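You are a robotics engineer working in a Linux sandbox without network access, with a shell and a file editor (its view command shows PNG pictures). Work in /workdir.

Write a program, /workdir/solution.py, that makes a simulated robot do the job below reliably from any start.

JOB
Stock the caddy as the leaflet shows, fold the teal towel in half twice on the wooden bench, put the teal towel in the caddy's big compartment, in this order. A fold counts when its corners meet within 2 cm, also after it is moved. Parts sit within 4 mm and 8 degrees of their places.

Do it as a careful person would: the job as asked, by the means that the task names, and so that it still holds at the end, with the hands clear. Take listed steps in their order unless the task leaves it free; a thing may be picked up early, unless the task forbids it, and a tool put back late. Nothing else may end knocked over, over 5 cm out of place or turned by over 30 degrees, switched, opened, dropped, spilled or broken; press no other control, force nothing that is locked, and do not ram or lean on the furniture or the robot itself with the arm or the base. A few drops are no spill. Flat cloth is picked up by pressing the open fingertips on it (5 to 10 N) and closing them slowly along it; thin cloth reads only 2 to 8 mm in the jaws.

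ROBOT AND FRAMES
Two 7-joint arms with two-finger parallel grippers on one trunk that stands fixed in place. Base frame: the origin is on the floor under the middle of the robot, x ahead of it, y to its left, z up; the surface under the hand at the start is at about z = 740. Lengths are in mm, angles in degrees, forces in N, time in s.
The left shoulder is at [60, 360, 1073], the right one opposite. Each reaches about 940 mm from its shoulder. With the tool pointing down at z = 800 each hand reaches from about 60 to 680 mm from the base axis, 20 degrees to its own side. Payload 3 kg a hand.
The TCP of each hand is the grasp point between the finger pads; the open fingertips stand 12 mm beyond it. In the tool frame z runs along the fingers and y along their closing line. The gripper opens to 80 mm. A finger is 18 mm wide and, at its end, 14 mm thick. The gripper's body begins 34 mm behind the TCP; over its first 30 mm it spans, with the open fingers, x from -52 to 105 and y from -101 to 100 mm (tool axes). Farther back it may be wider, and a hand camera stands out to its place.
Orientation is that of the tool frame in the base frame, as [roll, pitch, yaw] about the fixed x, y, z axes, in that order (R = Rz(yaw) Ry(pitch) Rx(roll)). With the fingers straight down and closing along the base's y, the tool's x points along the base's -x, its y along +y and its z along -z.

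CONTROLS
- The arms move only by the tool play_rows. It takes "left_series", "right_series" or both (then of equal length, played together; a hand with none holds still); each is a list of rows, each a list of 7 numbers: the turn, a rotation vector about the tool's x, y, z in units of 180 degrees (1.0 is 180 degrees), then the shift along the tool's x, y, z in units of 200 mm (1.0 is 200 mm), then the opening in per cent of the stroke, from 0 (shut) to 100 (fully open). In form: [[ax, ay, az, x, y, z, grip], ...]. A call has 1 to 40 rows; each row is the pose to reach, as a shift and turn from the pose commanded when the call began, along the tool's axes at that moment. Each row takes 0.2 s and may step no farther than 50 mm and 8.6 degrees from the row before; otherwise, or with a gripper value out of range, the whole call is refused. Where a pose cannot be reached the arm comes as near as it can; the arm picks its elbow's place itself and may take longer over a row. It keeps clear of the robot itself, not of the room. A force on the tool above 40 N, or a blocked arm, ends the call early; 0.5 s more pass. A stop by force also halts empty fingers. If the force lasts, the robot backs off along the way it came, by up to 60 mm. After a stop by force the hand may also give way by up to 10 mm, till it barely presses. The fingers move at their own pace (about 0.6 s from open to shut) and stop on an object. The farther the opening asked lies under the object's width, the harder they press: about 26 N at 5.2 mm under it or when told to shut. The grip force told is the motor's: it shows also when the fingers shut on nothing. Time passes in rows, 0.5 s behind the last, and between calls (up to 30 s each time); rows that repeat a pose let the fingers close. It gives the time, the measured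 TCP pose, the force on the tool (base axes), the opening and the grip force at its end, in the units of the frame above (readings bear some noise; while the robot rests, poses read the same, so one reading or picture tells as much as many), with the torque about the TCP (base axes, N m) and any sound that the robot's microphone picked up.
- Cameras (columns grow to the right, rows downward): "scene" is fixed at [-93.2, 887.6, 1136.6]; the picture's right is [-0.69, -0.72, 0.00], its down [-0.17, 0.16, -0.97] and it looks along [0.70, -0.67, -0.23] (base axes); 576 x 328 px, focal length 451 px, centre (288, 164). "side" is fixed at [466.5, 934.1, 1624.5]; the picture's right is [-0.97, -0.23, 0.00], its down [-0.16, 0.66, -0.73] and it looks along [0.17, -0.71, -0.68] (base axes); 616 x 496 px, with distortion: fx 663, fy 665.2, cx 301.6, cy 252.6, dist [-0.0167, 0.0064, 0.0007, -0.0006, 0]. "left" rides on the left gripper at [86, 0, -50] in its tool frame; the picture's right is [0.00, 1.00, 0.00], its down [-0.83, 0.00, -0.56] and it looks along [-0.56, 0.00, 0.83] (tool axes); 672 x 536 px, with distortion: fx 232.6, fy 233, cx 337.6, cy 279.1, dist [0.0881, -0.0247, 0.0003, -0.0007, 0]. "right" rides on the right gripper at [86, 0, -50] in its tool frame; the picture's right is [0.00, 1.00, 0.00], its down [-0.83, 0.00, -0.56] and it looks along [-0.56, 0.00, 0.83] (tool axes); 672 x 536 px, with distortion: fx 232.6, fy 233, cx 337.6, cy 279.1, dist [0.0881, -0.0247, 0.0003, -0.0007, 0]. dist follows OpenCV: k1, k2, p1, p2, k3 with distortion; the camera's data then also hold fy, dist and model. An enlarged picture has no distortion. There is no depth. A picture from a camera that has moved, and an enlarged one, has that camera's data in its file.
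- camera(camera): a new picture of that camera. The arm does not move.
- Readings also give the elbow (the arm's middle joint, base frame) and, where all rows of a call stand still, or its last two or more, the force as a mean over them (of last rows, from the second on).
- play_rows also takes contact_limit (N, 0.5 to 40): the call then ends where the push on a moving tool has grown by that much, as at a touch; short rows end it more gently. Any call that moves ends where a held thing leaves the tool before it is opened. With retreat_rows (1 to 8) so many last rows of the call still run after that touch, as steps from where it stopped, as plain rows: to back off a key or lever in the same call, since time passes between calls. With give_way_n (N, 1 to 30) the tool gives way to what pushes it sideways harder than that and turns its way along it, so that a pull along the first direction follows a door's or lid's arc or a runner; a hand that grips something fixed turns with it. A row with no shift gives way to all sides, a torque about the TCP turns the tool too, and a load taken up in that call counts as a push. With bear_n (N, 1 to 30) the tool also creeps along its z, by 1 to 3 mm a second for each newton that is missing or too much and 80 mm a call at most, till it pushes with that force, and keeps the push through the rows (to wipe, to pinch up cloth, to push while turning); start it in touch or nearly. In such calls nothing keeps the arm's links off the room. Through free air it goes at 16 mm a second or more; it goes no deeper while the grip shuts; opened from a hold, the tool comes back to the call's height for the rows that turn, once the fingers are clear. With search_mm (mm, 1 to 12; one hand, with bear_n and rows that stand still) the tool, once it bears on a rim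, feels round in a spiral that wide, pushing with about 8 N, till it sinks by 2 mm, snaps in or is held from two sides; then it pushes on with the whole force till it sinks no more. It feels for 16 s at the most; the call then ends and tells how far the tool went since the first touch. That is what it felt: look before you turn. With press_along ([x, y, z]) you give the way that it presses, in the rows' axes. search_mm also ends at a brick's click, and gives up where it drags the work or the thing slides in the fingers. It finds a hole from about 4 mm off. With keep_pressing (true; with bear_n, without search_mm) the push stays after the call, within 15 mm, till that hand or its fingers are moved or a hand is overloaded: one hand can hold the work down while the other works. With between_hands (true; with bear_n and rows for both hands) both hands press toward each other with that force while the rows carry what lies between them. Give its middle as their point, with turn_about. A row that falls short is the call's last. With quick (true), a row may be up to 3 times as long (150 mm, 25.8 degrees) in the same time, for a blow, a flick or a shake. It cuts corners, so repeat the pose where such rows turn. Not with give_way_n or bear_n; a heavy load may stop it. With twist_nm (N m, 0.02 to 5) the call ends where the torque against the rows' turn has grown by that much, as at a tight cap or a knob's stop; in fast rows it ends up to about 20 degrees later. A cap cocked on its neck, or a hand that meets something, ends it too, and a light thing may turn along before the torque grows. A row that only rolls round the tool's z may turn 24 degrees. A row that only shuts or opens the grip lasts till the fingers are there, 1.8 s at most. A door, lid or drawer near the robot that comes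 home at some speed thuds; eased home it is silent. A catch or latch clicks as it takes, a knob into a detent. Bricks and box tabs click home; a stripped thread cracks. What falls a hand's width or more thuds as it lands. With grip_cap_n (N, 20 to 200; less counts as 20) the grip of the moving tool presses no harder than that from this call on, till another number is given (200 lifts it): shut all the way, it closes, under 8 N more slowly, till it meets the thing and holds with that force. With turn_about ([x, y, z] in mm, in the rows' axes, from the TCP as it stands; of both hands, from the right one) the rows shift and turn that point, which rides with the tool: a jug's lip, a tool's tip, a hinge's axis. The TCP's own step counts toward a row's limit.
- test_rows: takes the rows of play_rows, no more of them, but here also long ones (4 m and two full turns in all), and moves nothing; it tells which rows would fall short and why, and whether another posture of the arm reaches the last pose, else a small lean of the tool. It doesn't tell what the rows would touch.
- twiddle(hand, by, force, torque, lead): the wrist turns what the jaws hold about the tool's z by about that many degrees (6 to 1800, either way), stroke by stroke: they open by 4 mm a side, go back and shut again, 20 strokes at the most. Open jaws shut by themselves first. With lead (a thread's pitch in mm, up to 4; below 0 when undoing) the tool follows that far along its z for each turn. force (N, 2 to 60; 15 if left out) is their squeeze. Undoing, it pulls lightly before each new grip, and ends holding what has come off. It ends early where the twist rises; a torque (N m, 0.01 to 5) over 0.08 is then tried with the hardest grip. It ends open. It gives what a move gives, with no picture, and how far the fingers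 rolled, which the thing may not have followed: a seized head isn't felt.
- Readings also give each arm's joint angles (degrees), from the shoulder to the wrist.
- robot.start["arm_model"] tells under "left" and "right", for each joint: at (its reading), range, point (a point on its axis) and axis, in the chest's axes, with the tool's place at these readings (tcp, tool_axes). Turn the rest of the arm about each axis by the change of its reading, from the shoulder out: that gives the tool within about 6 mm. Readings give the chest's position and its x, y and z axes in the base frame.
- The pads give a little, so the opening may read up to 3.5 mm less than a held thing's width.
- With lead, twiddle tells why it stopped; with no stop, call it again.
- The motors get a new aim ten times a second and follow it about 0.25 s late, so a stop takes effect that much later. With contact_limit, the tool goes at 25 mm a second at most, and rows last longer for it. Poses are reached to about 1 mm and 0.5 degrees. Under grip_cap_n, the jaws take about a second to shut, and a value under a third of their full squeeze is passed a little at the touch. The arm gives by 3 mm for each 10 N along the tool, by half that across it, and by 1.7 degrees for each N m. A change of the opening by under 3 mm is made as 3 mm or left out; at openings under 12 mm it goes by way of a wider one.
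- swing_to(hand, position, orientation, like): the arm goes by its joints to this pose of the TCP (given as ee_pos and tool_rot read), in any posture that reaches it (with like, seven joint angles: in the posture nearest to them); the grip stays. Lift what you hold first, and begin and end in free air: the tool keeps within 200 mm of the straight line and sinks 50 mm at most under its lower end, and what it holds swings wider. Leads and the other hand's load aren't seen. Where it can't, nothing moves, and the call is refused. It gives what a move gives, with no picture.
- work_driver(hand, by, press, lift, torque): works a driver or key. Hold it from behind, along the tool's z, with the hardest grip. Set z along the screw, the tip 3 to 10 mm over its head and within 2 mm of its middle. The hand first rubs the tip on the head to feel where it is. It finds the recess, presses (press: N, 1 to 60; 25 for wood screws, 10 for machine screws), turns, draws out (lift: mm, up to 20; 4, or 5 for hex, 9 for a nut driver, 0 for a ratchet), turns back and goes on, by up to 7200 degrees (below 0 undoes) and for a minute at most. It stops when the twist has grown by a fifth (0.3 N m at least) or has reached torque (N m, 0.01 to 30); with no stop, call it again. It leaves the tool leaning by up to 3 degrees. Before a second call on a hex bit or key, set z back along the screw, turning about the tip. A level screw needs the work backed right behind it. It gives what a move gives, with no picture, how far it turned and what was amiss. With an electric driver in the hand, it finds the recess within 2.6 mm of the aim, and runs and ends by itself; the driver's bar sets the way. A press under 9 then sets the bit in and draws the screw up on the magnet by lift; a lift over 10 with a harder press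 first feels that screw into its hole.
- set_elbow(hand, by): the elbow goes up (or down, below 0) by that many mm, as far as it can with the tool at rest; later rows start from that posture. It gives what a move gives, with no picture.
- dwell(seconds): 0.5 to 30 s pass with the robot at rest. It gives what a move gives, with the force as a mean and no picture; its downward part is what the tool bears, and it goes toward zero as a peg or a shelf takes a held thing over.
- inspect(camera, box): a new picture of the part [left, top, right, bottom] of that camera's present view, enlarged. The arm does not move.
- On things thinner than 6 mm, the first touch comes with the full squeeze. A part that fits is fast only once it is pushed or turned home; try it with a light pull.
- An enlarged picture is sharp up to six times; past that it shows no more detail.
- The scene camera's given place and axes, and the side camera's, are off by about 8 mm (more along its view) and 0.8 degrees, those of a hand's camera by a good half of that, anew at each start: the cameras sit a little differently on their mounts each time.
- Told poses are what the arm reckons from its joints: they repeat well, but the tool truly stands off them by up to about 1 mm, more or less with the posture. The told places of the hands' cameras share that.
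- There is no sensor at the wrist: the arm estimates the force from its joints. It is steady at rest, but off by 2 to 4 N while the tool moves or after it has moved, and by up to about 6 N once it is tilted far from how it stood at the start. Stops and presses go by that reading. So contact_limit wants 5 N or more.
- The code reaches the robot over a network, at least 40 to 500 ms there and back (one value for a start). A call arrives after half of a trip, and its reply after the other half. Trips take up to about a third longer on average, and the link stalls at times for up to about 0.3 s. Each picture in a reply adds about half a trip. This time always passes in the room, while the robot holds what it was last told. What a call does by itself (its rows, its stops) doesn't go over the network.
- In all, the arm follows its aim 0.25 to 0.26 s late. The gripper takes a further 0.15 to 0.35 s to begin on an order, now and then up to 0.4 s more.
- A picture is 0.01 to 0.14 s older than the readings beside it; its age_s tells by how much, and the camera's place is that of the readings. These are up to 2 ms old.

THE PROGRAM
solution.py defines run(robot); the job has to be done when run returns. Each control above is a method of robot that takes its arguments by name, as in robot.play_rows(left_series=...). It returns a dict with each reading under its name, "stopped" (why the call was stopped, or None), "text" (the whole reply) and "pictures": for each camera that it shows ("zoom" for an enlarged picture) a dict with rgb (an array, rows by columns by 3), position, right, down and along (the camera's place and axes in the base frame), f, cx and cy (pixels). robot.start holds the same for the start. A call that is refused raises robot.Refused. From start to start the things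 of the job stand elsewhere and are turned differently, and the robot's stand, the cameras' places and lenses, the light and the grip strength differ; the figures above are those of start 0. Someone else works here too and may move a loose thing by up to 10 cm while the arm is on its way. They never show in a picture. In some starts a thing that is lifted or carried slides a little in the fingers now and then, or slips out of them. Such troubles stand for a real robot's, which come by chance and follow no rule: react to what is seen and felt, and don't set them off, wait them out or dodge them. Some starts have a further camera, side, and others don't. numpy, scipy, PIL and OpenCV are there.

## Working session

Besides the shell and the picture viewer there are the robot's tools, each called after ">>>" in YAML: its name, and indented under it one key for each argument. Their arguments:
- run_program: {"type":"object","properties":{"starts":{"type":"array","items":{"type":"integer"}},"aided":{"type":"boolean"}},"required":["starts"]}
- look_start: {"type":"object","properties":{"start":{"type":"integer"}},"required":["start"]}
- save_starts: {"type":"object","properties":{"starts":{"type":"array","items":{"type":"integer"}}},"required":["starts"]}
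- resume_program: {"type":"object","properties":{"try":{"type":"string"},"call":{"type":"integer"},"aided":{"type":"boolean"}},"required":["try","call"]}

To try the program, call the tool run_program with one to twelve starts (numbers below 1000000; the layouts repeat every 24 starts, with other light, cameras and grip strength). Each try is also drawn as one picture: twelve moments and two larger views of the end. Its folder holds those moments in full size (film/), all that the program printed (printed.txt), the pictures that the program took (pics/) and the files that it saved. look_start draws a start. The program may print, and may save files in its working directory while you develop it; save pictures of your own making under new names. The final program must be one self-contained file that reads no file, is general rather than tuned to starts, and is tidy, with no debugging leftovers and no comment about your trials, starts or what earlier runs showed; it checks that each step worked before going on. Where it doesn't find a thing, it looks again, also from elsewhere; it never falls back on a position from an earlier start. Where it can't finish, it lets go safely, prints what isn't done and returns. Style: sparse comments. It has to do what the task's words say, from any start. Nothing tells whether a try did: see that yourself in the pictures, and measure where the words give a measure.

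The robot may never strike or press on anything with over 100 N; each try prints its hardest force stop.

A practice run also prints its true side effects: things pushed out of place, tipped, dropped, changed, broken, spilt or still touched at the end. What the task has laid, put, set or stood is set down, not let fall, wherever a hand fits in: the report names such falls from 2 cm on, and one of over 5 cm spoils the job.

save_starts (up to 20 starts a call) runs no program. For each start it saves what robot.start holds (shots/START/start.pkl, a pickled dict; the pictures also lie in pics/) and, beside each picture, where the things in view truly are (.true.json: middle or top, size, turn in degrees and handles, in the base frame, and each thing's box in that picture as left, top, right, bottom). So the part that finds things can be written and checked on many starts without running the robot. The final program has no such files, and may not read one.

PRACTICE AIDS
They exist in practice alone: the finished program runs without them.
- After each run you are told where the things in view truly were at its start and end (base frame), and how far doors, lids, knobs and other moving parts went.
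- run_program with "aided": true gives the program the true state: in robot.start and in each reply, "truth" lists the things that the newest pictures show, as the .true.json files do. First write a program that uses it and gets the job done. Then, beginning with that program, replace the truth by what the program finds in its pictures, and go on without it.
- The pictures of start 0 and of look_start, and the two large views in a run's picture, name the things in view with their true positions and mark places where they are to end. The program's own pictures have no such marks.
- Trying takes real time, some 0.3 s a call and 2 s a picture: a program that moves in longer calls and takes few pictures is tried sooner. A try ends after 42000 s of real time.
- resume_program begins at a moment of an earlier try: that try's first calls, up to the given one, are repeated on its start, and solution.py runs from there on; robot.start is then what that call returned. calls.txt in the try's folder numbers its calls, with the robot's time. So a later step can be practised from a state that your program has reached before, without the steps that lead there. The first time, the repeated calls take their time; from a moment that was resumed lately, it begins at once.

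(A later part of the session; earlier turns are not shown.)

```bash
cd /workdir && cat src/a_core.py src/b_hands.py
```

```text
"""Stock the caddy as its leaflet shows, fold the teal towel twice and put it into the caddy."""
from dataclasses import dataclass
from itertools import zip_longest

import cv2
import numpy as np
from scipy import ndimage
from scipy.optimize import least_squares
from scipy.spatial.transform import Rotation

LEFT, RIGHT = "left", "right"
SHOULDER = {LEFT: np.array([60.0, 360.0, 1073.0]), RIGHT: np.array([60.0, -360.0, 1073.0])}
BENCH_Z = 740.0
CLEAR_Z = 960.0
OPEN = 80.0
UP = np.array([0.0, 0.0, 1.0])
CAMERA_AT = np.array([86.0, 0.0, -50.0])
CAMERA_LOOKS = np.array([-0.56, 0.0, 0.83])


class Failed(Exception):
    pass


def note(*words):
    pass


# ---------------------------------------------------------------- geometry

def unit(v):
    v = np.asarray(v, float)
    return v / max(np.linalg.norm(v), 1e-9)


def dist(a, b):
    return float(np.linalg.norm(np.asarray(a, float) - b))


def at(xy, z):
    return np.array([xy[0], xy[1], z], float)


def heading(v):
    return float(np.degrees(np.arctan2(v[1], v[0])))


def toward(angle):
    return np.array([np.cos(np.radians(angle)), np.sin(np.radians(angle))])


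def leftward(v):
    return np.array([-v[1], v[0]])


def wrap(angle):
    return (angle + 180.0) % 360.0 - 180.0


def about(axis, angle):
    return Rotation.from_euler(axis, angle, degrees=True).as_matrix()


def turn_between(a, b):
    return float(np.degrees(Rotation.from_matrix(a.T @ b).magnitude()))


def tool(yaw, tilt=0.0):
    """Fingers down, camera on the side away from `yaw`; a tilt swings the fingers toward `yaw`."""
    return about("z", yaw) @ about("y", -tilt) @ np.diag([-1.0, 1.0, -1.0])


# ---------------------------------------------------------------- pictures

class View:
    """A picture with its camera. `mount` corrects the camera's place and turn, in its own axes."""

    def __init__(self, picture, mount=None):
        self.rgb = np.ascontiguousarray(picture["rgb"][:, :, :3])
        self.told_at = np.array(picture["position"], float)
        axes = np.array([picture["right"], picture["down"], picture["along"]], float).T
        self.told_axes = Rotation.from_matrix(axes).as_matrix()
        self.f = np.array([picture["f"], picture.get("fy", picture["f"])], float)
        self.c = np.array([picture["cx"], picture["cy"]], float) - 0.5
        self.lens = np.array(picture.get("dist", np.zeros(5)), float)
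        self.clear = np.ones(self.rgb.shape[:2], np.uint8)
        self.remount(np.zeros(6) if mount is None else mount)

    def remount(self, mount):
        self.eye = self.told_at + self.told_axes @ mount[:3]
        self.axes = self.told_axes @ Rotation.from_rotvec(mount[3:], degrees=True).as_matrix()

    def project(self, points):
        q = (np.asarray(points, float) - self.eye) @ self.axes
        depth = np.maximum(q[..., 2], 1e-3)
        x, y = q[..., 0] / depth, q[..., 1] / depth
        r2 = np.minimum(x * x + y * y, 4.0)
        k1, k2, p1, p2, k3 = self.lens
        gain = 1 + r2 * (k1 + r2 * (k2 + r2 * k3))
        u = x * gain + 2 * p1 * x * y + p2 * (r2 + 2 * x * x)
        v = y * gain + p1 * (r2 + 2 * y * y) + 2 * p2 * x * y
        return np.stack([u, v], -1) * self.f + self.c

    def shows(self, points, margin=3):
        uv = self.project(points)
        ahead = (np.asarray(points) - self.eye) @ self.axes[:, 2] > 10
        return ahead & ((uv > margin) & (uv < np.array(self.rgb.shape[1::-1]) - margin)).all(-1)

    def rays(self, pixels):
        pixels = np.asarray(pixels, float)
        k = np.array([[self.f[0], 0, self.c[0]], [0, self.f[1], self.c[1]], [0, 0, 1]])
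        xy = cv2.undistortPoints(pixels.reshape(-1, 1, 2), k, self.lens).reshape(-1, 2)
        d = np.column_stack([xy, np.ones(len(xy))]) @ self.axes.T
        return (d / np.linalg.norm(d, axis=1, keepdims=True)).reshape(pixels.shape[:-1] + (3,))

    def on_level(self, pixels, z):
        d = self.rays(pixels)
        return self.eye + d * ((z - self.eye[2]) / np.minimum(d[..., 2], -1e-3))[..., None]

    def slopes(self, blur):
        soft = cv2.GaussianBlur(self.rgb.astype(np.float32), (0, 0), blur)
        return [cv2.Sobel(soft, cv2.CV_32F, k, 1 - k, scale=0.125) * self.clear[..., None] for k in (1, 0)]

    def cover(self, points):
        """Leaves the edges within these points' outline out of account."""
        cv2.fillConvexPoly(self.clear, cv2.convexHull(np.clip(self.project(points), -5000, 5000).astype(np.int32)), 0)

    def sample(self, image, points):
        uv = self.project(points).astype(np.float32)
        return cv2.remap(image, uv[..., 0], uv[..., 1], cv2.INTER_LINEAR, borderValue=0)


class Plan:
    """A grid on the bench: rows run along x, columns along y."""

    def __init__(self, low, high, pitch=1.0):
        self.low, self.pitch = np.array(low, float), pitch
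        self.xy = np.stack(np.meshgrid(np.arange(low[0], high[0], pitch), np.arange(low[1], high[1], pitch),
                                       indexing="ij"), -1)

    def draw(self, view, image, z):
        return view.sample(image, np.dstack([self.xy, np.full(self.xy.shape[:2], z)]))

    def outline(self, mask):
        contours, _ = cv2.findContours(mask.astype(np.uint8), cv2.RETR_EXTERNAL, cv2.CHAIN_APPROX_NONE)
        if not contours:
            return None
        line = max(contours, key=cv2.contourArea)[:, 0, ::-1] * self.pitch + self.low
        return line if cv2.contourArea(line.astype(np.float32), True) > 0 else line[::-1]


def tealness(rgb):
    """Above 0.5 where the picture shows the towel."""
    r, g, b = cv2.split(cv2.GaussianBlur(rgb.astype(np.float32), (0, 0), 0.7))
    green = (g - r) / (g + r + 12)
    blue = (b - g) / (b + g + 12)
    return np.clip(np.minimum(green / 0.24, np.minimum((0.17 - blue) / 0.12, (blue + 0.26) / 0.16)), 0, 1)


# ---------------------------------------------------------------- moving

class To:
    """A waypoint; what is left out stays as it was. The grip is the opening in mm."""

    def __init__(self, p=None, R=None, grip=None):
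        self.p, self.R, self.grip = None if p is None else np.array(p, float), R, grip

    def after(self, last):
        return To(*(old if new is None else new for new, old in
                    ((self.p, last.p), (self.R, last.R), (self.grip, last.grip))))


def between(a, b, share):
    turn = Rotation.from_matrix(a.R.T @ b.R).as_rotvec() * share
    return To(a.p + (b.p - a.p) * share, a.R @ Rotation.from_rotvec(turn).as_matrix(), b.grip)


def wrist(hand, p, R):
    """Where the wrist stands when it is as near to the shoulder as this pose allows."""
    axis = R[:, 2]
    flange = p - 207 * axis
    back = SHOULDER[hand] - flange
    return flange + 88 * unit(back - axis * (back @ axis))


def slack(hand, p, R):
    """How much farther the arm could stretch."""
    return 712 - dist(wrist(hand, np.asarray(p, float), R), SHOULDER[hand])


def leaning(hand, p, R, most=30):
    """R, leant away from the shoulder as far as it takes to reach p."""
    out = heading(p[:2] - SHOULDER[hand][:2])
    for lean in range(0, most + 1, 3):
        leant = about("z", out) @ about("y", -lean) @ about("z", -out) @ R
        if slack(hand, p, leant) > 8:
            break
    return leant


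def bearing(hand, p):
    return heading(p[:2] - SHOULDER[hand][:2])


def yaw_and_tilt(hand, p, R):
    """The angles of `tool` for this pose, the yaw taken within the turn that the wrist has."""
    middle = bearing(hand, p) + (-45 if hand == LEFT else 45)
    yaw = middle + wrap(heading(R[:, 1]) - 90 - middle)
    return np.array([yaw, np.degrees(np.arctan2(R[:2, 2] @ toward(yaw), -R[2, 2]))])


def route(hand, start, end, height):
    """Waypoints that go up to a clear height, over (drawn in where the arm would be too short) and down."""
    a, b = (at(w.p, max(w.p[2], height)) for w in (start, end))
    first, last = (yaw_and_tilt(hand, w.p, w.R) for w in (start, end))
    spare = min(slack(hand, a, start.R), slack(hand, b, end.R))
    path = [To(a, start.R)] * int(a[2] > start.p[2] + 1)
    count = int(max(dist(a, b) / 120, np.abs(last - first).max() / 22)) + 1
    for share in np.arange(1, count) / count:
        p, R = a + (b - a) * share, tool(*first + (last - first) * share)
        while slack(hand, p, R) < min(spare + 120 * min(share, 1 - share), 40):
            p = p - at(toward(bearing(hand, p)), 0) * 4
        path.append(To(p, R))
    return path + [To(b, end.R, end.grip)] + [end] * int(b[2] > end.p[2] + 1)


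def viewpoint(hand, target, far, turn=0.0, tilt=-10.0, lowest=CLEAR_Z):
    """A pose whose camera looks at the target, more aslant where the arm is too short."""
    for lean in np.arange(tilt, 40, 5):
        R = tool(bearing(hand, target) + turn, lean)
        p = target - R @ (far * CAMERA_LOOKS + CAMERA_AT)
        p = p + R @ CAMERA_LOOKS * min(0, (lowest - p[2]) / (R[2] @ CAMERA_LOOKS))
        if slack(hand, p, R) > 25:
            break
    return To(p, R)


class Hands:
    def __init__(self, robot):
        self.robot = robot
        self.read = robot.start if "t" in robot.start else robot.dwell(seconds=0.5)
        self.grip = {h: min(self.width(h), OPEN) if self.width(h) > 12 else 0.0 for h in SHOULDER}
        self.sunk = {h: np.zeros(3) for h in SHOULDER}
        self.mount = {h: np.zeros(6) for h in SHOULDER}

    def p(self, hand):
        return np.array(self.read[hand + "_ee_pos"], float)

    def R(self, hand):
        return about("xyz", self.read[hand + "_tool_rot"])

    def width(self, hand):
        return float(self.read[hand + "_width"])

    def now(self, hand):
        return To(self.p(hand) + self.sunk[hand], self.R(hand), self.grip[hand])

    def look(self, hand):
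        return View(self.robot.camera(camera=hand)["pictures"][hand], self.mount[hand])

    def close_up(self, hand, view, points):
        """An enlarged picture of what a view shows of these points."""
        uv, size = view.project(points), np.array(view.rgb.shape[1::-1])
        middle = np.clip((uv.min(0) + uv.max(0)) / 2, 60, size - 60)
        half = np.minimum(np.maximum(np.ptp(uv, axis=0) / 2 + 12, 45), np.minimum(middle, size - middle))
        box = [int(v) for v in (*middle - half, *middle + half)]
        return View(self.robot.inspect(camera=hand, box=box)["pictures"]["zoom"], self.mount[hand])

    def steps(self, paths, step, turn):
        last = {h: self.now(h) for h in paths}
        steps = {h: [] for h in paths}
        for k in range(max(map(len, paths.values()))):
            aim = {h: (path[k] if k < len(path) else To()).after(last[h]) for h, path in paths.items()}
            n = max(max(dist(aim[h].p, last[h].p) / step, turn_between(aim[h].R, last[h].R) / turn) for h in paths)
            n = max(int(np.ceil(n)), 1)
            for h in paths:
                steps[h] += [between(last[h], aim[h], i / n) for i in range(1, n + 1)]
            last = aim
        return steps

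    def rows(self, hand, steps):
        now = self.now(hand)
        return [[float(v) for v in (*Rotation.from_matrix(now.R.T @ s.R).as_rotvec() / np.pi,
                                    *now.R.T @ (s.p - now.p) / 200, s.grip * 100 / OPEN)] for s in steps]

    def move(self, paths, step=42.0, turn=7.5, **options):
        """Plays the hands' waypoints side by side; returns why the move was stopped, or None."""
        steps = self.steps(paths, step, turn)
        total = len(next(iter(steps.values())))
        for first in range(0, total, 38):
            part = {h: s[first:first + 38] for h, s in steps.items()}
            series = {h + "_series": self.rows(h, s) for h, s in part.items()}
            self.read = self.robot.play_rows(**series, **options)
            for h, s in part.items():
                self.grip[h] = s[-1].grip
                way = self.R(h) @ options.get("press_along", UP)
                self.sunk[h] = way * 0.33 * options.get("bear_n", 0)
            if self.read["stopped"]:
                note("stopped", self.read["stopped"])
                return self.read["stopped"]
        for h, s in steps.items():
            if not options and dist(self.p(h), s[-1].p) > 8:
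                note("short", h, s[-1].p, self.p(h), self.read[h + "_joint angles"])
                return "out of reach"
        return None

    def can(self, hand, path):
        last, steps = self.now(hand), []
        for waypoint in path:
            last = waypoint.after(last)
            steps.append(last)
        reply = self.robot.test_rows(**{hand + "_series": self.rows(hand, steps)})["text"]
        if "every row" not in reply: note("test", reply[:120])
        return "every row is in reach" in reply

    def go(self, hand, *path, **options):
        return self.move({hand: list(path)}, **options)

    def travel(self, hand, end, height=CLEAR_Z):
        stop = self.go(hand, *route(hand, self.now(hand), end, height))
        if stop:
            raise Failed(f"the {hand} hand could not go on ({stop})")

    def rise(self, hand, z, **options):
        if self.p(hand)[2] < z:
            return self.go(hand, To(at(self.p(hand), z)), **options)

    def set_grip(self, hand, grip):
        self.go(hand, *[To(grip=grip)] * 3)
        return self.width(hand)

    def pinch(self, hand, xy, R, opening=70.0, level=BENCH_Z):
        """Presses the open fingertips on cloth and closes them slowly; returns the width held."""
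        self.go(hand, To(at(xy, level + 60), R, opening))
        self.go(hand, To(at(xy, level + 17)), step=22)
        closing = [To(grip=g) for g in [opening, *np.linspace(opening, 0, 9)]]
        self.go(hand, *closing, bear_n=7, press_along=[float(v) for v in -R[2]])
        note("pinch", hand, xy, self.p(hand)[2], self.width(hand))
        return self.width(hand)
```

```bash
cd /workdir && cat src/c_outline.py src/d_find.py
```

```text
# ---------------------------------------------------------------- the towel's outline

def resample(line, step=2.0):
    closed = np.vstack([line, line[:1]])
    closed = ndimage.gaussian_filter1d(closed[:-1].astype(float), 1.5, axis=0, mode="wrap")
    closed = np.vstack([closed, closed[:1]])
    s = np.r_[0, np.cumsum(np.linalg.norm(np.diff(closed, axis=0), axis=1))]
    t = np.arange(0, s[-1], step)
    return np.column_stack([np.interp(t, s, closed[:, 0]), np.interp(t, s, closed[:, 1])])


def fit_line(points):
    middle = points.mean(0)
    way = np.linalg.svd(points - middle, full_matrices=False)[2][0]
    way = way if way @ (points[-1] - points[0]) > 0 else -way
    return middle, way, float(np.abs((points - middle) @ leftward(way)).max())


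def crossing(p, u, q, v):
    return p + u * ((q - p) @ leftward(v)) / (u @ leftward(v))


class Outline:
    """The towel's outline on the bench, counterclockwise, a point every 2 mm."""

    def __init__(self, line):
        self.points = resample(line)
        self.area = float(cv2.contourArea(self.points.astype(np.float32)))
        m = cv2.moments(self.points.astype(np.float32))
        self.middle = np.array([m["m10"], m["m01"]]) / max(m["m00"], 1e-6)

    def run(self, index, start, end):
        """The points from `start` to `end` mm along the outline, counted from a point."""
        steps = np.arange(start // 2, end // 2, 1 if end > start else -1).astype(int)
        return self.points[(index + steps) % len(self.points)]

    def depth(self, p):
        return cv2.pointPolygonTest(self.points.astype(np.float32), (float(p[0]), float(p[1])), True)

    def straight(self, index, side):
        """How far an edge runs on from a corner without a kink."""
        length = 40
        while length < 320:
            if fit_line(self.run(index, side * 6, side * (length + 10)))[2] > 3 + 0.035 * length:
                break
            if fit_line(self.run(index, side * (length - 30), side * (length + 10)))[2] > 3.5:
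                break
            length += 6
        return length

    def corners(self):
        """Sharp corners between straight edges, the likeliest true corner first."""
        p = self.points
        ahead, behind = np.roll(p, -9, 0) - p, p - np.roll(p, 9, 0)
        bend = np.degrees(np.arctan2(behind[:, 0] * ahead[:, 1] - behind[:, 1] * ahead[:, 0], (ahead * behind).sum(1)))
        found = []
        for i in np.flatnonzero((bend > 50) & (bend == ndimage.maximum_filter1d(bend, 17, mode="wrap"))):
            (pa, ua, ra), (pb, ub, rb) = fit_line(self.run(i, 6, 36)), fit_line(self.run(i, -6, -36))
            angle = np.degrees(np.arccos(np.clip(ua @ ub, -1, 1)))
            if not 35 < angle < 135:
                continue
            tip = crossing(pa, ua, pb, ub)
            edges = {side: self.straight(i, side) for side in (1, -1)}
            doubt = abs(angle - 85) / 15 + dist(tip, p[i]) / 3 + (ra + rb) / 2
            score = (min(max(edges.values()), 120) + min(min(edges.values()), 120)) / 50 - doubt
            found.append(dict(index=i, tip=tip, inward=unit(ua + ub), angle=angle, edges=edges, score=score))
        return sorted(found, key=lambda c: -c["score"])

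    def edge_at(self, index, along):
        """The edge's point `along` mm from a point, and the way into the cloth there."""
        middle, way, _ = fit_line(self.run(index, along - 34, along + 34))
        return middle, leftward(way)


def towel_outline(view, plan):
    mask = plan.draw(view, tealness(view.rgb), BENCH_Z + 2) > 0.4
    line = plan.outline(cv2.morphologyEx(mask.astype(np.uint8), cv2.MORPH_OPEN, np.ones((3, 3), np.uint8)))
    if line is None or cv2.contourArea(line.astype(np.float32)) < 4000:
        return None
    return Outline(line)


# ---------------------------------------------------------------- fitting shapes to pictures

# hue from, hue to, saturation from, saturation to
COLOURS = dict(red=(-10, 9, 125, 255), orange=(14, 33, 130, 255), yellow=(41, 66, 105, 255),
               green=(110, 150, 70, 255), blue=(200, 240, 70, 255), purple=(258, 302, 42, 160),
               pink=(-65, 6, 20, 118))
TONES = dict(red=(1, 0, 0), orange=(1, 0.3, 0), yellow=(1, 1, 0), green=(0, 1, 0), blue=(-0.2, 0.3, 1),
             purple=(0.7, 0.3, 1), pink=(1, 0.7, 0.8))


def showing(view, colour):
    hue, saturation, value = cv2.split(cv2.cvtColor(cv2.GaussianBlur(view.rgb, (0, 0), 0.7), cv2.COLOR_RGB2HSV_FULL))
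    first, last, pale, deep = COLOURS[colour]
    fits = (hue * (360 / 256) - first) % 360 <= last - first
    glare = (colour == "pink") & (value > 247) & (saturation < 28)
    return np.maximum(fits & (saturation >= pale) & (saturation <= deep) & (value > 45), 0.5 * glare).astype(np.float32)


def arc(middle, radius, a=(1, 0, 0), b=(0, 1, 0), half=180.0):
    t = np.radians(np.linspace(-half, half, 6 + int(radius * half / 80)))
    return middle + radius * (np.outer(np.cos(t), a) + np.outer(np.sin(t), b))


def stroke(a, b, step):
    return np.linspace(a, b, 2 + int(dist(a, b) / step))


def shift(way, step, count):
    return np.r_[np.multiply(way, step), 0, 0, 0], count


def swivel(axis, step, count):
    return np.r_[0, 0, 0, np.multiply(axis, step)], count


def seek(view, edges, pivot, moves, evenly=False):
    """Tries so many steps of each move either way and lays the edges on the picture's.

    An edge is a line and the change of colour toward its left, or None where any change will do.
    Returns the pivot's new place, the turn about it, and how clearly the edges stand out there."""
    points = np.vstack([line for line, _ in edges])
    ahead = np.vstack([np.gradient(line, axis=0) for line, _ in edges])
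    tones = np.vstack([np.tile(np.zeros(3) if tone is None else unit(tone), (len(line), 1)) for line, tone in edges])
    weights = np.concatenate([np.full(len(line), len(line) ** -0.7 if evenly else 1.0) for line, _ in edges])
    seen = view.shows(points)
    if seen.sum() < 12:
        return pivot, np.eye(3), 0.0
    points, ahead, tones, weights = points[seen], ahead[seen], tones[seen].astype(np.float32), weights[seen]
    uv = view.project(points)
    along = view.project(points + 0.1 * ahead) - uv
    along = (along / np.maximum(np.linalg.norm(along, axis=1, keepdims=True), 1e-9)).astype(np.float32)
    steps, counts = np.array([m[0] for m in moves]), [m[1] for m in moves]
    pixels_per_step = np.abs(steps[:, :3]).max() * view.f[0] / dist(pivot, view.eye)

    def scores(tries, slopes):
        turns = Rotation.from_rotvec(tries[:, 3:], degrees=True).as_matrix()
        q = view.project((points - pivot) @ turns.transpose(0, 2, 1) + (pivot + tries[:, :3])[:, None])
        du, dv = (cv2.remap(s, q.astype(np.float32), None, cv2.INTER_LINEAR) for s in slopes)
        change = du * along[:, 1:] - dv * along[:, :1]
        size = np.where(tones.any(1), (change * tones).sum(2), np.linalg.norm(change, axis=2))
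        return np.sqrt(np.maximum(size, 0)) @ weights

    best = np.zeros(6)
    for scale in (1, 0.45, 0.2, 0.08):
        slopes = view.slopes(max(0.6, 0.4 * scale * pixels_per_step))
        grid = np.stack(np.meshgrid(*[np.arange(-n, n + 1) for n in counts]), -1).reshape(-1, len(moves))
        tries = best + scale * grid @ steps
        best, counts = tries[scores(tries, slopes).argmax()], [2] * len(moves)
    astray = [np.r_[view.axes[:, :2] @ toward(angle) * 7, 0, 0, 0] for angle in range(0, 360, 30)]
    fit, *others = scores(best + np.array([np.zeros(6), *astray]), slopes)
    return pivot + best[:3], Rotation.from_rotvec(best[3:], degrees=True).as_matrix(), float(fit / max(np.median(others), 1e-6))


def nearest_edges(view, lines, reach):
    """The lines' points that have an edge within `reach` mm: points, normals and edges in the picture, strengths."""
    points, ahead = np.vstack(lines), np.vstack([np.gradient(line, axis=0) for line in lines])
    seen = view.shows(points, 8)
    if seen.sum() < 3:
        return None
    points, ahead = points[seen], ahead[seen]
    uv = view.project(points)
    normal = (view.project(points + 0.1 * ahead) - uv)[:, ::-1] * (1, -1)
    normal /= np.maximum(np.linalg.norm(normal, axis=1, keepdims=True), 1e-9)
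    scale = view.f[0] / ((points - view.eye) @ view.axes[:, 2])
    shares = np.linspace(-1, 1, 81)
    q = uv[:, None] + (reach * scale[:, None] * normal)[:, None] * shares[:, None]
    du, dv = (cv2.remap(s, q.astype(np.float32), None, cv2.INTER_CUBIC) for s in view.slopes(1.0))
    strength = np.linalg.norm(du * normal[:, None, :1] + dv * normal[:, None, 1:], axis=2)
    best = (strength * (1 - 0.4 * shares ** 2)).argmax(1)
    peak = strength[np.arange(len(best)), best]
    good = (peak > 2.5) & (np.abs(shares[best]) < 1)
    return points[good], (normal / scale[:, None])[good], q[np.arange(len(best)), best][good], np.minimum(peak[good] / 12, 1)


# ---------------------------------------------------------------- the bench

def bench_corner(view, rough=None):
    """The near right corner of the bench top, or None."""
    if rough is None:
        red, _, blue = cv2.split(cv2.GaussianBlur(view.rgb.astype(np.float32), (0, 0), 1.5))
        wood = ((red > 80) & (red - blue > 0.08 * (red + blue))).astype(np.float32)
        plan = Plan((300, -900), (900, -100), 3.0)
        line = plan.outline(plan.draw(view, wood, BENCH_Z) > 0.5)
        if line is None or cv2.contourArea(line.astype(np.float32)) < 30000:
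            return None
        rough = np.percentile(line, 5, axis=0)
    corner = at(rough, BENCH_Z)
    edges = [(stroke(corner + (0, 5, 0), corner + (0, 330, 0), 5)[::-1], (1, 0.7, 0.3)),
             (stroke(corner + (5, 0, 0), corner + (330, 0, 0), 5), (1, 0.7, 0.3))]
    corner, _, clarity = seek(view, edges, corner, [shift((1, 0, 0), 2, 8), shift((0, 1, 0), 2, 8)])
    return corner[:2] if clarity > 1.5 else None


# ---------------------------------------------------------------- the caddy

# along the caddy, across it, height of the top, inner and outer radius
SOCKETS = dict(red=(-45, 107, 785, 7.1, 11.5), yellow=(0, 107, 785, 7.1, 11.5), green=(45, 107, 785, 7.1, 11.5),
               blue=(-108, 107, 785, 19, 23), orange=(108, 107, 785, 19, 23),
               purple=(108, 20, 762, 22, 26), pink=(108, -76, 762, 22, 26))
WALLS = [((-143.7, -133.6), (143.7, -133.6)), ((143.7, -133.6), (143.7, 133.6)), ((143.7, 133.6), (-143.7, 133.6)),
         ((-143.7, 133.6), (-143.7, -133.6)), ((-143.7, 77.8), (143.7, 77.8)), ((73.6, -133.6), (73.6, 77.8))]
FLOOR_Z, WALL_Z, FUNNEL = 744.0, 774.0, 2.0


class Caddy:
    def __init__(self, xy, yaw):
        self.xy, self.yaw = np.array(xy[:2], float), float(yaw)

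    def point(self, along, across, z):
        return at(self.xy + along * toward(self.yaw) + across * toward(self.yaw + 90), z)

    def socket(self, colour):
        return self.point(*SOCKETS[colour][:3])

    def mouth(self, colour):
        inner, outer = SOCKETS[colour][3:]
        return [(arc(self.socket(colour) - FUNNEL * UP, inner)[::-1], TONES[colour]),
                (arc(self.socket(colour), outer), TONES[colour])]

    def walls(self, aside=0.0):
        return [stroke(*[self.point(*(end + aside * leftward(unit(np.subtract(b, a)))), WALL_Z) for end in (a, b)], 11)
                for a, b in WALLS]

    def fitted(self, view, step=1.5, count=4):
        edges = [edge for colour in SOCKETS for edge in self.mouth(colour)]
        edges += [(line, (-1, -1, -1)) for line in self.walls(1.25)]
        edges += [(line, None if i < 4 else (1, 1, 1)) for i, line in enumerate(self.walls(-1.25))]
        moves = [shift((1, 0, 0), step, count), shift((0, 1, 0), step, count), swivel(UP, step / 2.2, count)]
        middle, turn, clarity = seek(view, edges, self.point(0, 0, WALL_Z), moves)
        return Caddy(middle, self.yaw + heading(turn[:, 0])), clarity

    def aim(self, view, colour, taken):
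        """A socket's mouth as a near view shows it, from its own rim and those of its free neighbours."""
        near = [c for c in SOCKETS if c not in taken and dist(self.socket(c), self.socket(colour)) < 100]
        edges = [edge for c in near + [colour] for edge in self.mouth(c)]
        moves = [shift(way, 0.8, 3) for way in np.eye(3)] + [swivel(UP, 0.4, 2)]
        middle, _, clarity = seek(view, edges, self.socket(colour), moves)
        return middle, clarity


def spot_caddy(view):
    """Where the sockets' colours make the caddy's pattern, or None."""
    plan = Plan((350, -550), (1200, 700), 3.0)
    signs = {}
    for colour, (_, _, z, _, radius) in SOCKETS.items():
        share = cv2.GaussianBlur(plan.draw(view, showing(view, colour), z - 4), (0, 0), radius / 4)
        signs[colour] = np.sqrt(np.maximum(share, 0))
    best = 0, None
    for yaw in range(0, 360, 3):
        offsets = {c: np.round(Caddy((0, 0), yaw).socket(c)[:2] / plan.pitch).astype(int) for c in SOCKETS}
        votes = sum(np.roll(signs[c], -offsets[c], (0, 1)) for c in SOCKETS)
        peak = np.unravel_index(votes.argmax(), votes.shape)
        if votes[peak] > best[0]:
            best = votes[peak], Caddy(plan.xy[peak], yaw)
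    note("caddy votes", best[0])
    return best[1].fitted(view, 2.5, 6)[0] if best[0] > 3 else None


def socket_marks(view, caddy, step):
    rough = caddy.fitted(view, step, 5)[0]
    moves = [shift((1, 0, 0), step / 2, 5), shift((0, 1, 0), step / 2, 5)]
    fits = {c: seek(view, rough.mouth(c), rough.socket(c), moves) for c in SOCKETS if view.shows(rough.socket(c), 25)}
    return [(view, colour, view.project(middle)) for colour, (middle, _, clarity) in fits.items() if clarity > 1.5]


def find_mount(views, caddy):
    """The camera's mounting error that makes all views agree on the sockets, and their usual miss in pixels."""
    usual = np.array([5, 5, 5, 0.5, 0.5, 0.5])

    def misses(x):
        for view in views:
            view.remount(x[:6] * usual)
        guess = Caddy(x[6:8], x[8])
        return np.concatenate([view.project(guess.socket(colour)) - uv for view, colour, uv in marks] + [0.2 * x[:6]])

    x = np.r_[np.zeros(6), caddy.xy, caddy.yaw]
    for step in (2.5, 1.0):
        marks = [mark for view in views for mark in socket_marks(view, Caddy(x[6:8], x[8]), step)]
        if len(marks) < 4 * len(views):
            return np.zeros(6), caddy, np.inf
        for scale in (3.0, 0.4):
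            x = least_squares(misses, x, loss="cauchy", f_scale=scale).x
        miss = float(np.percentile(np.abs(misses(x)), 85))
    note("marks", len(marks))
    return x[:6] * usual, Caddy(x[6:8], x[8]), miss


# ---------------------------------------------------------------- brushes, bottles and jars

@dataclass
class Kind:
    """A round part; heights count along its axis from the end that goes into the socket."""
    name: str
    sides: list     # radius, from, to
    rims: list      # radius, height, facing up (1) or down (-1), brighter above (1) or below (-1)
    painted: list   # radius, from, to
    held_at: float
    width: float
    opening: float


BRUSH = Kind("brush", [(6.25, 4, 101), (8.3, 107, 121), (10.5, 135, 148), (5, 154, 154)],
             [(4.7, 0, -1, 0), (6.25, 102, 0, -1), (8.5, 121, 0, 1)], [(6.25, 4, 98)], 79, 12.5, 24)
BOTTLE = Kind("bottle", [(17.8, 2, 83), (11, 95, 106), (7.5, 107, 122)],
              [(17.8, 0, -1, 0), (17.8, 80, 0, 0), (11, 93, 0, 0), (11, 106, 1, 0), (7.5, 122, 1, 0)],
              [(17.8, 34, 44), (16, 85, 88)], 102, 22, 38)
JAR = Kind("jar", [(20.7, 2, 35), (22, 37, 48)], [(20.7, 0, -1, 0), (22, 36, 0, 0), (22, 48, 1, 0)],
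           [(22, 38, 46)], 43, 44, 56)
KINDS = dict(red=BRUSH, yellow=BRUSH, green=BRUSH, blue=BOTTLE, orange=BOTTLE, purple=JAR, pink=JAR)


class Part:
    def __init__(self, colour, foot, axis=UP):
        self.colour, self.kind = colour, KINDS[colour]
        self.foot, self.axis = np.array(foot, float), unit(axis)
        self.upright = self.axis[2] > 0.7

    def point(self, height):
        return self.foot + height * self.axis

    def lines(self, eye):
        off = eye - self.foot
        level = off @ self.axis
        a = unit(off - level * self.axis)
        b = np.cross(self.axis, a)
        half = lambda radius: np.arccos(min(radius / max(off @ a, 1e-6), 1))
        lines = [arc(self.point(h), r, a, b, 180 if facing * (level - h) > 0 else np.degrees(half(r)) + 1)
                 for r, h, facing, _ in self.kind.rims]
        for r, low, high in self.kind.sides:
            if high > low and off @ a > 1.3 * r:
                for side in (1, -1):
                    out = r * (a * np.cos(half(r)) + side * b * np.sin(half(r)))
                    lines.append(stroke(self.point(low) + out, self.point(high) + out, 3))
        return lines

    def fitted(self, view, moves, evenly=False):
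        pivot = self.point(self.kind.held_at)
        tones = [sign * (np.array(TONES[self.colour]) + 0.3) if sign else None for *_, sign in self.kind.rims]
        middle, turn, clarity = seek(view, list(zip_longest(self.lines(view.eye), tones)), pivot, moves, evenly)
        return self.carried(To(pivot, np.eye(3)), To(middle, turn)), clarity

    def tightened(self, views, moves):
        """Fitted finely in several pictures; a move's step is how far it may well be off."""
        part, x, steps = self, np.zeros(len(moves)), np.array([step for step, _ in moves])
        start = To(self.point(self.kind.held_at), np.eye(3))
        moved = lambda x: To(start.p + x @ steps[:, :3], Rotation.from_rotvec(x @ steps[:, 3:], degrees=True).as_matrix())
        for reach in (1.6, 0.9, 0.5):
            marks = [(view, nearest_edges(view, part.lines(view.eye), reach)) for view in views]
            last = moved(x)

            def misses(x):
                end, out = moved(x), [0.05 * x]
                for view, (points, normal, edge, trust) in [m for m in marks if m[1]]:
                    uv = view.project(end.p + (points - last.p) @ last.R @ end.R.T)
                    out.append(((uv - edge) * normal).sum(1) * trust)
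                return np.concatenate(out)

            x = least_squares(misses, x, loss="cauchy", f_scale=reach / 6).x
            part = self.carried(start, moved(x))
        return part

    def settled(self, view, step=1.5, count=5):
        """Fitted as something that rests on a level surface."""
        moves = [shift((1, 0, 0), step, count), shift((0, 1, 0), step, count)]
        moves += [shift(UP, step / 2, 2) if self.upright else swivel(UP, step, 4)]
        return self.fitted(view, moves)

    def carried(self, start, end):
        turn = end.R @ start.R.T
        return Part(self.colour, end.p + turn @ (self.foot - start.p), turn @ self.axis)

    def ferrule_ahead(self, view):
        """This brush, or the same handle the other way round, whichever ends in the black ferrule."""
        ways = self, Part(self.colour, self.point(102), -self.axis)
        return min(ways, key=lambda way: view.sample(view.rgb, stroke(way.point(107), way.point(116), 2)[None]).mean())

    def paint(self, view, mask, feet):
        """For each of these places of the foot, how well the part's colour fills its shape and stops beside it."""
        sight = unit(feet.mean(0) - view.eye)
        b = unit(np.cross(self.axis, sight))
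        a = np.cross(self.axis, b)
        spots = [(h, r) for r, low, high in self.kind.painted for h in np.linspace(low, high, 2 + int(high - low) // 9)]
        inner = [h * self.axis + r * (k * b + np.sqrt(1 - k * k) * a) for h, r in spots for k in (-0.7, 0, 0.7)]
        outer = [h * self.axis + (r + 5) * k * b for h, r in spots for k in (-1, 1)]
        if self.kind is JAR and sight @ self.axis < -0.3:
            inner, outer = np.vstack([inner, arc(48 * self.axis, 16, a, b)[::6]]), arc(48 * self.axis, 28, -a, b, 100)
        inner, outer = (view.sample(mask, feet[:, None] + np.array(points)) for points in (inner, outer))
        return inner.mean(1) - (outer > 0.6).mean(1)

    def likeness(self, view, mask=None):
        return float(self.paint(view, showing(view, self.colour) if mask is None else mask, self.foot[None])[0])

    def cloud(self):
        a = unit(np.cross(self.axis, (0.6, 0.8, 0.01)))
        b = np.cross(self.axis, a)
        widest = lambda height: max(r for r, _, high in self.kind.sides if high >= height)
        return np.vstack([arc(self.point(h), widest(h) if self.upright else r, a, b)[::3]
                          for r, low, high in self.kind.sides for h in np.arange(high, max(low, 25) - 1, -14)])


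def spot_part(view, colour, caddy, plan):
    """The likeliest place of a loose part in this view, standing or lying, or None."""
    mask = showing(view, colour)
    socket = np.vstack([arc(at(caddy.socket(colour), z), SOCKETS[colour][4] + 7) for z in (FLOOR_Z, SOCKETS[colour][2])])
    if view.shows(socket, -150).all():
        cv2.fillConvexPoly(mask, cv2.convexHull(view.project(socket).astype(np.int32)), 0)
    kind = KINDS[colour]
    radius, low, high = kind.painted[-1]
    poses = [(UP, FLOOR_Z - 2)] * (kind is not BRUSH)
    poses += [(at(toward(a), 0), BENCH_Z + max(kind.sides[0][0], 18)) for a in range(0, 360, 10)]
    near = cv2.dilate(mask, np.ones((5, 5), np.uint8))
    standing, lying = [], []
    for axis, z in poses:
        middle = axis * (low + high) / 2
        spots = plan.xy[plan.draw(view, near, z + middle[2]) > 0.7]
        spots = spots[::len(spots) // 1500 + 1]
        feet = np.column_stack([spots - middle[:2], np.full(len(spots), z)])
        if len(feet):
            scores = Part(colour, feet[0], axis).paint(view, mask, feet)
            for _ in range(3 if axis[2] else 1):
                best = scores.argmax()
                (standing if axis[2] else lying).append((scores[best], Part(colour, feet[best], axis)))
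                scores[np.linalg.norm(feet - feet[best], axis=1) < 12] = -1
    lying = sorted(lying, key=lambda f: -f[0])[:3]
    if kind is BRUSH:
        lying = [(score, part.ferrule_ahead(view)) for score, part in lying]
    fits = [part.settled(view, 2.0) for score, part in standing + lying if score > 0.4]
    fits = [(clarity + part.likeness(view, mask) + 0.4 * part.upright, part) for part, clarity in fits]
    score, part = max(fits, key=lambda f: f[0], default=(0, None))
    note("spotted", colour, score * 10)
    return part if score > 2.25 else None
```

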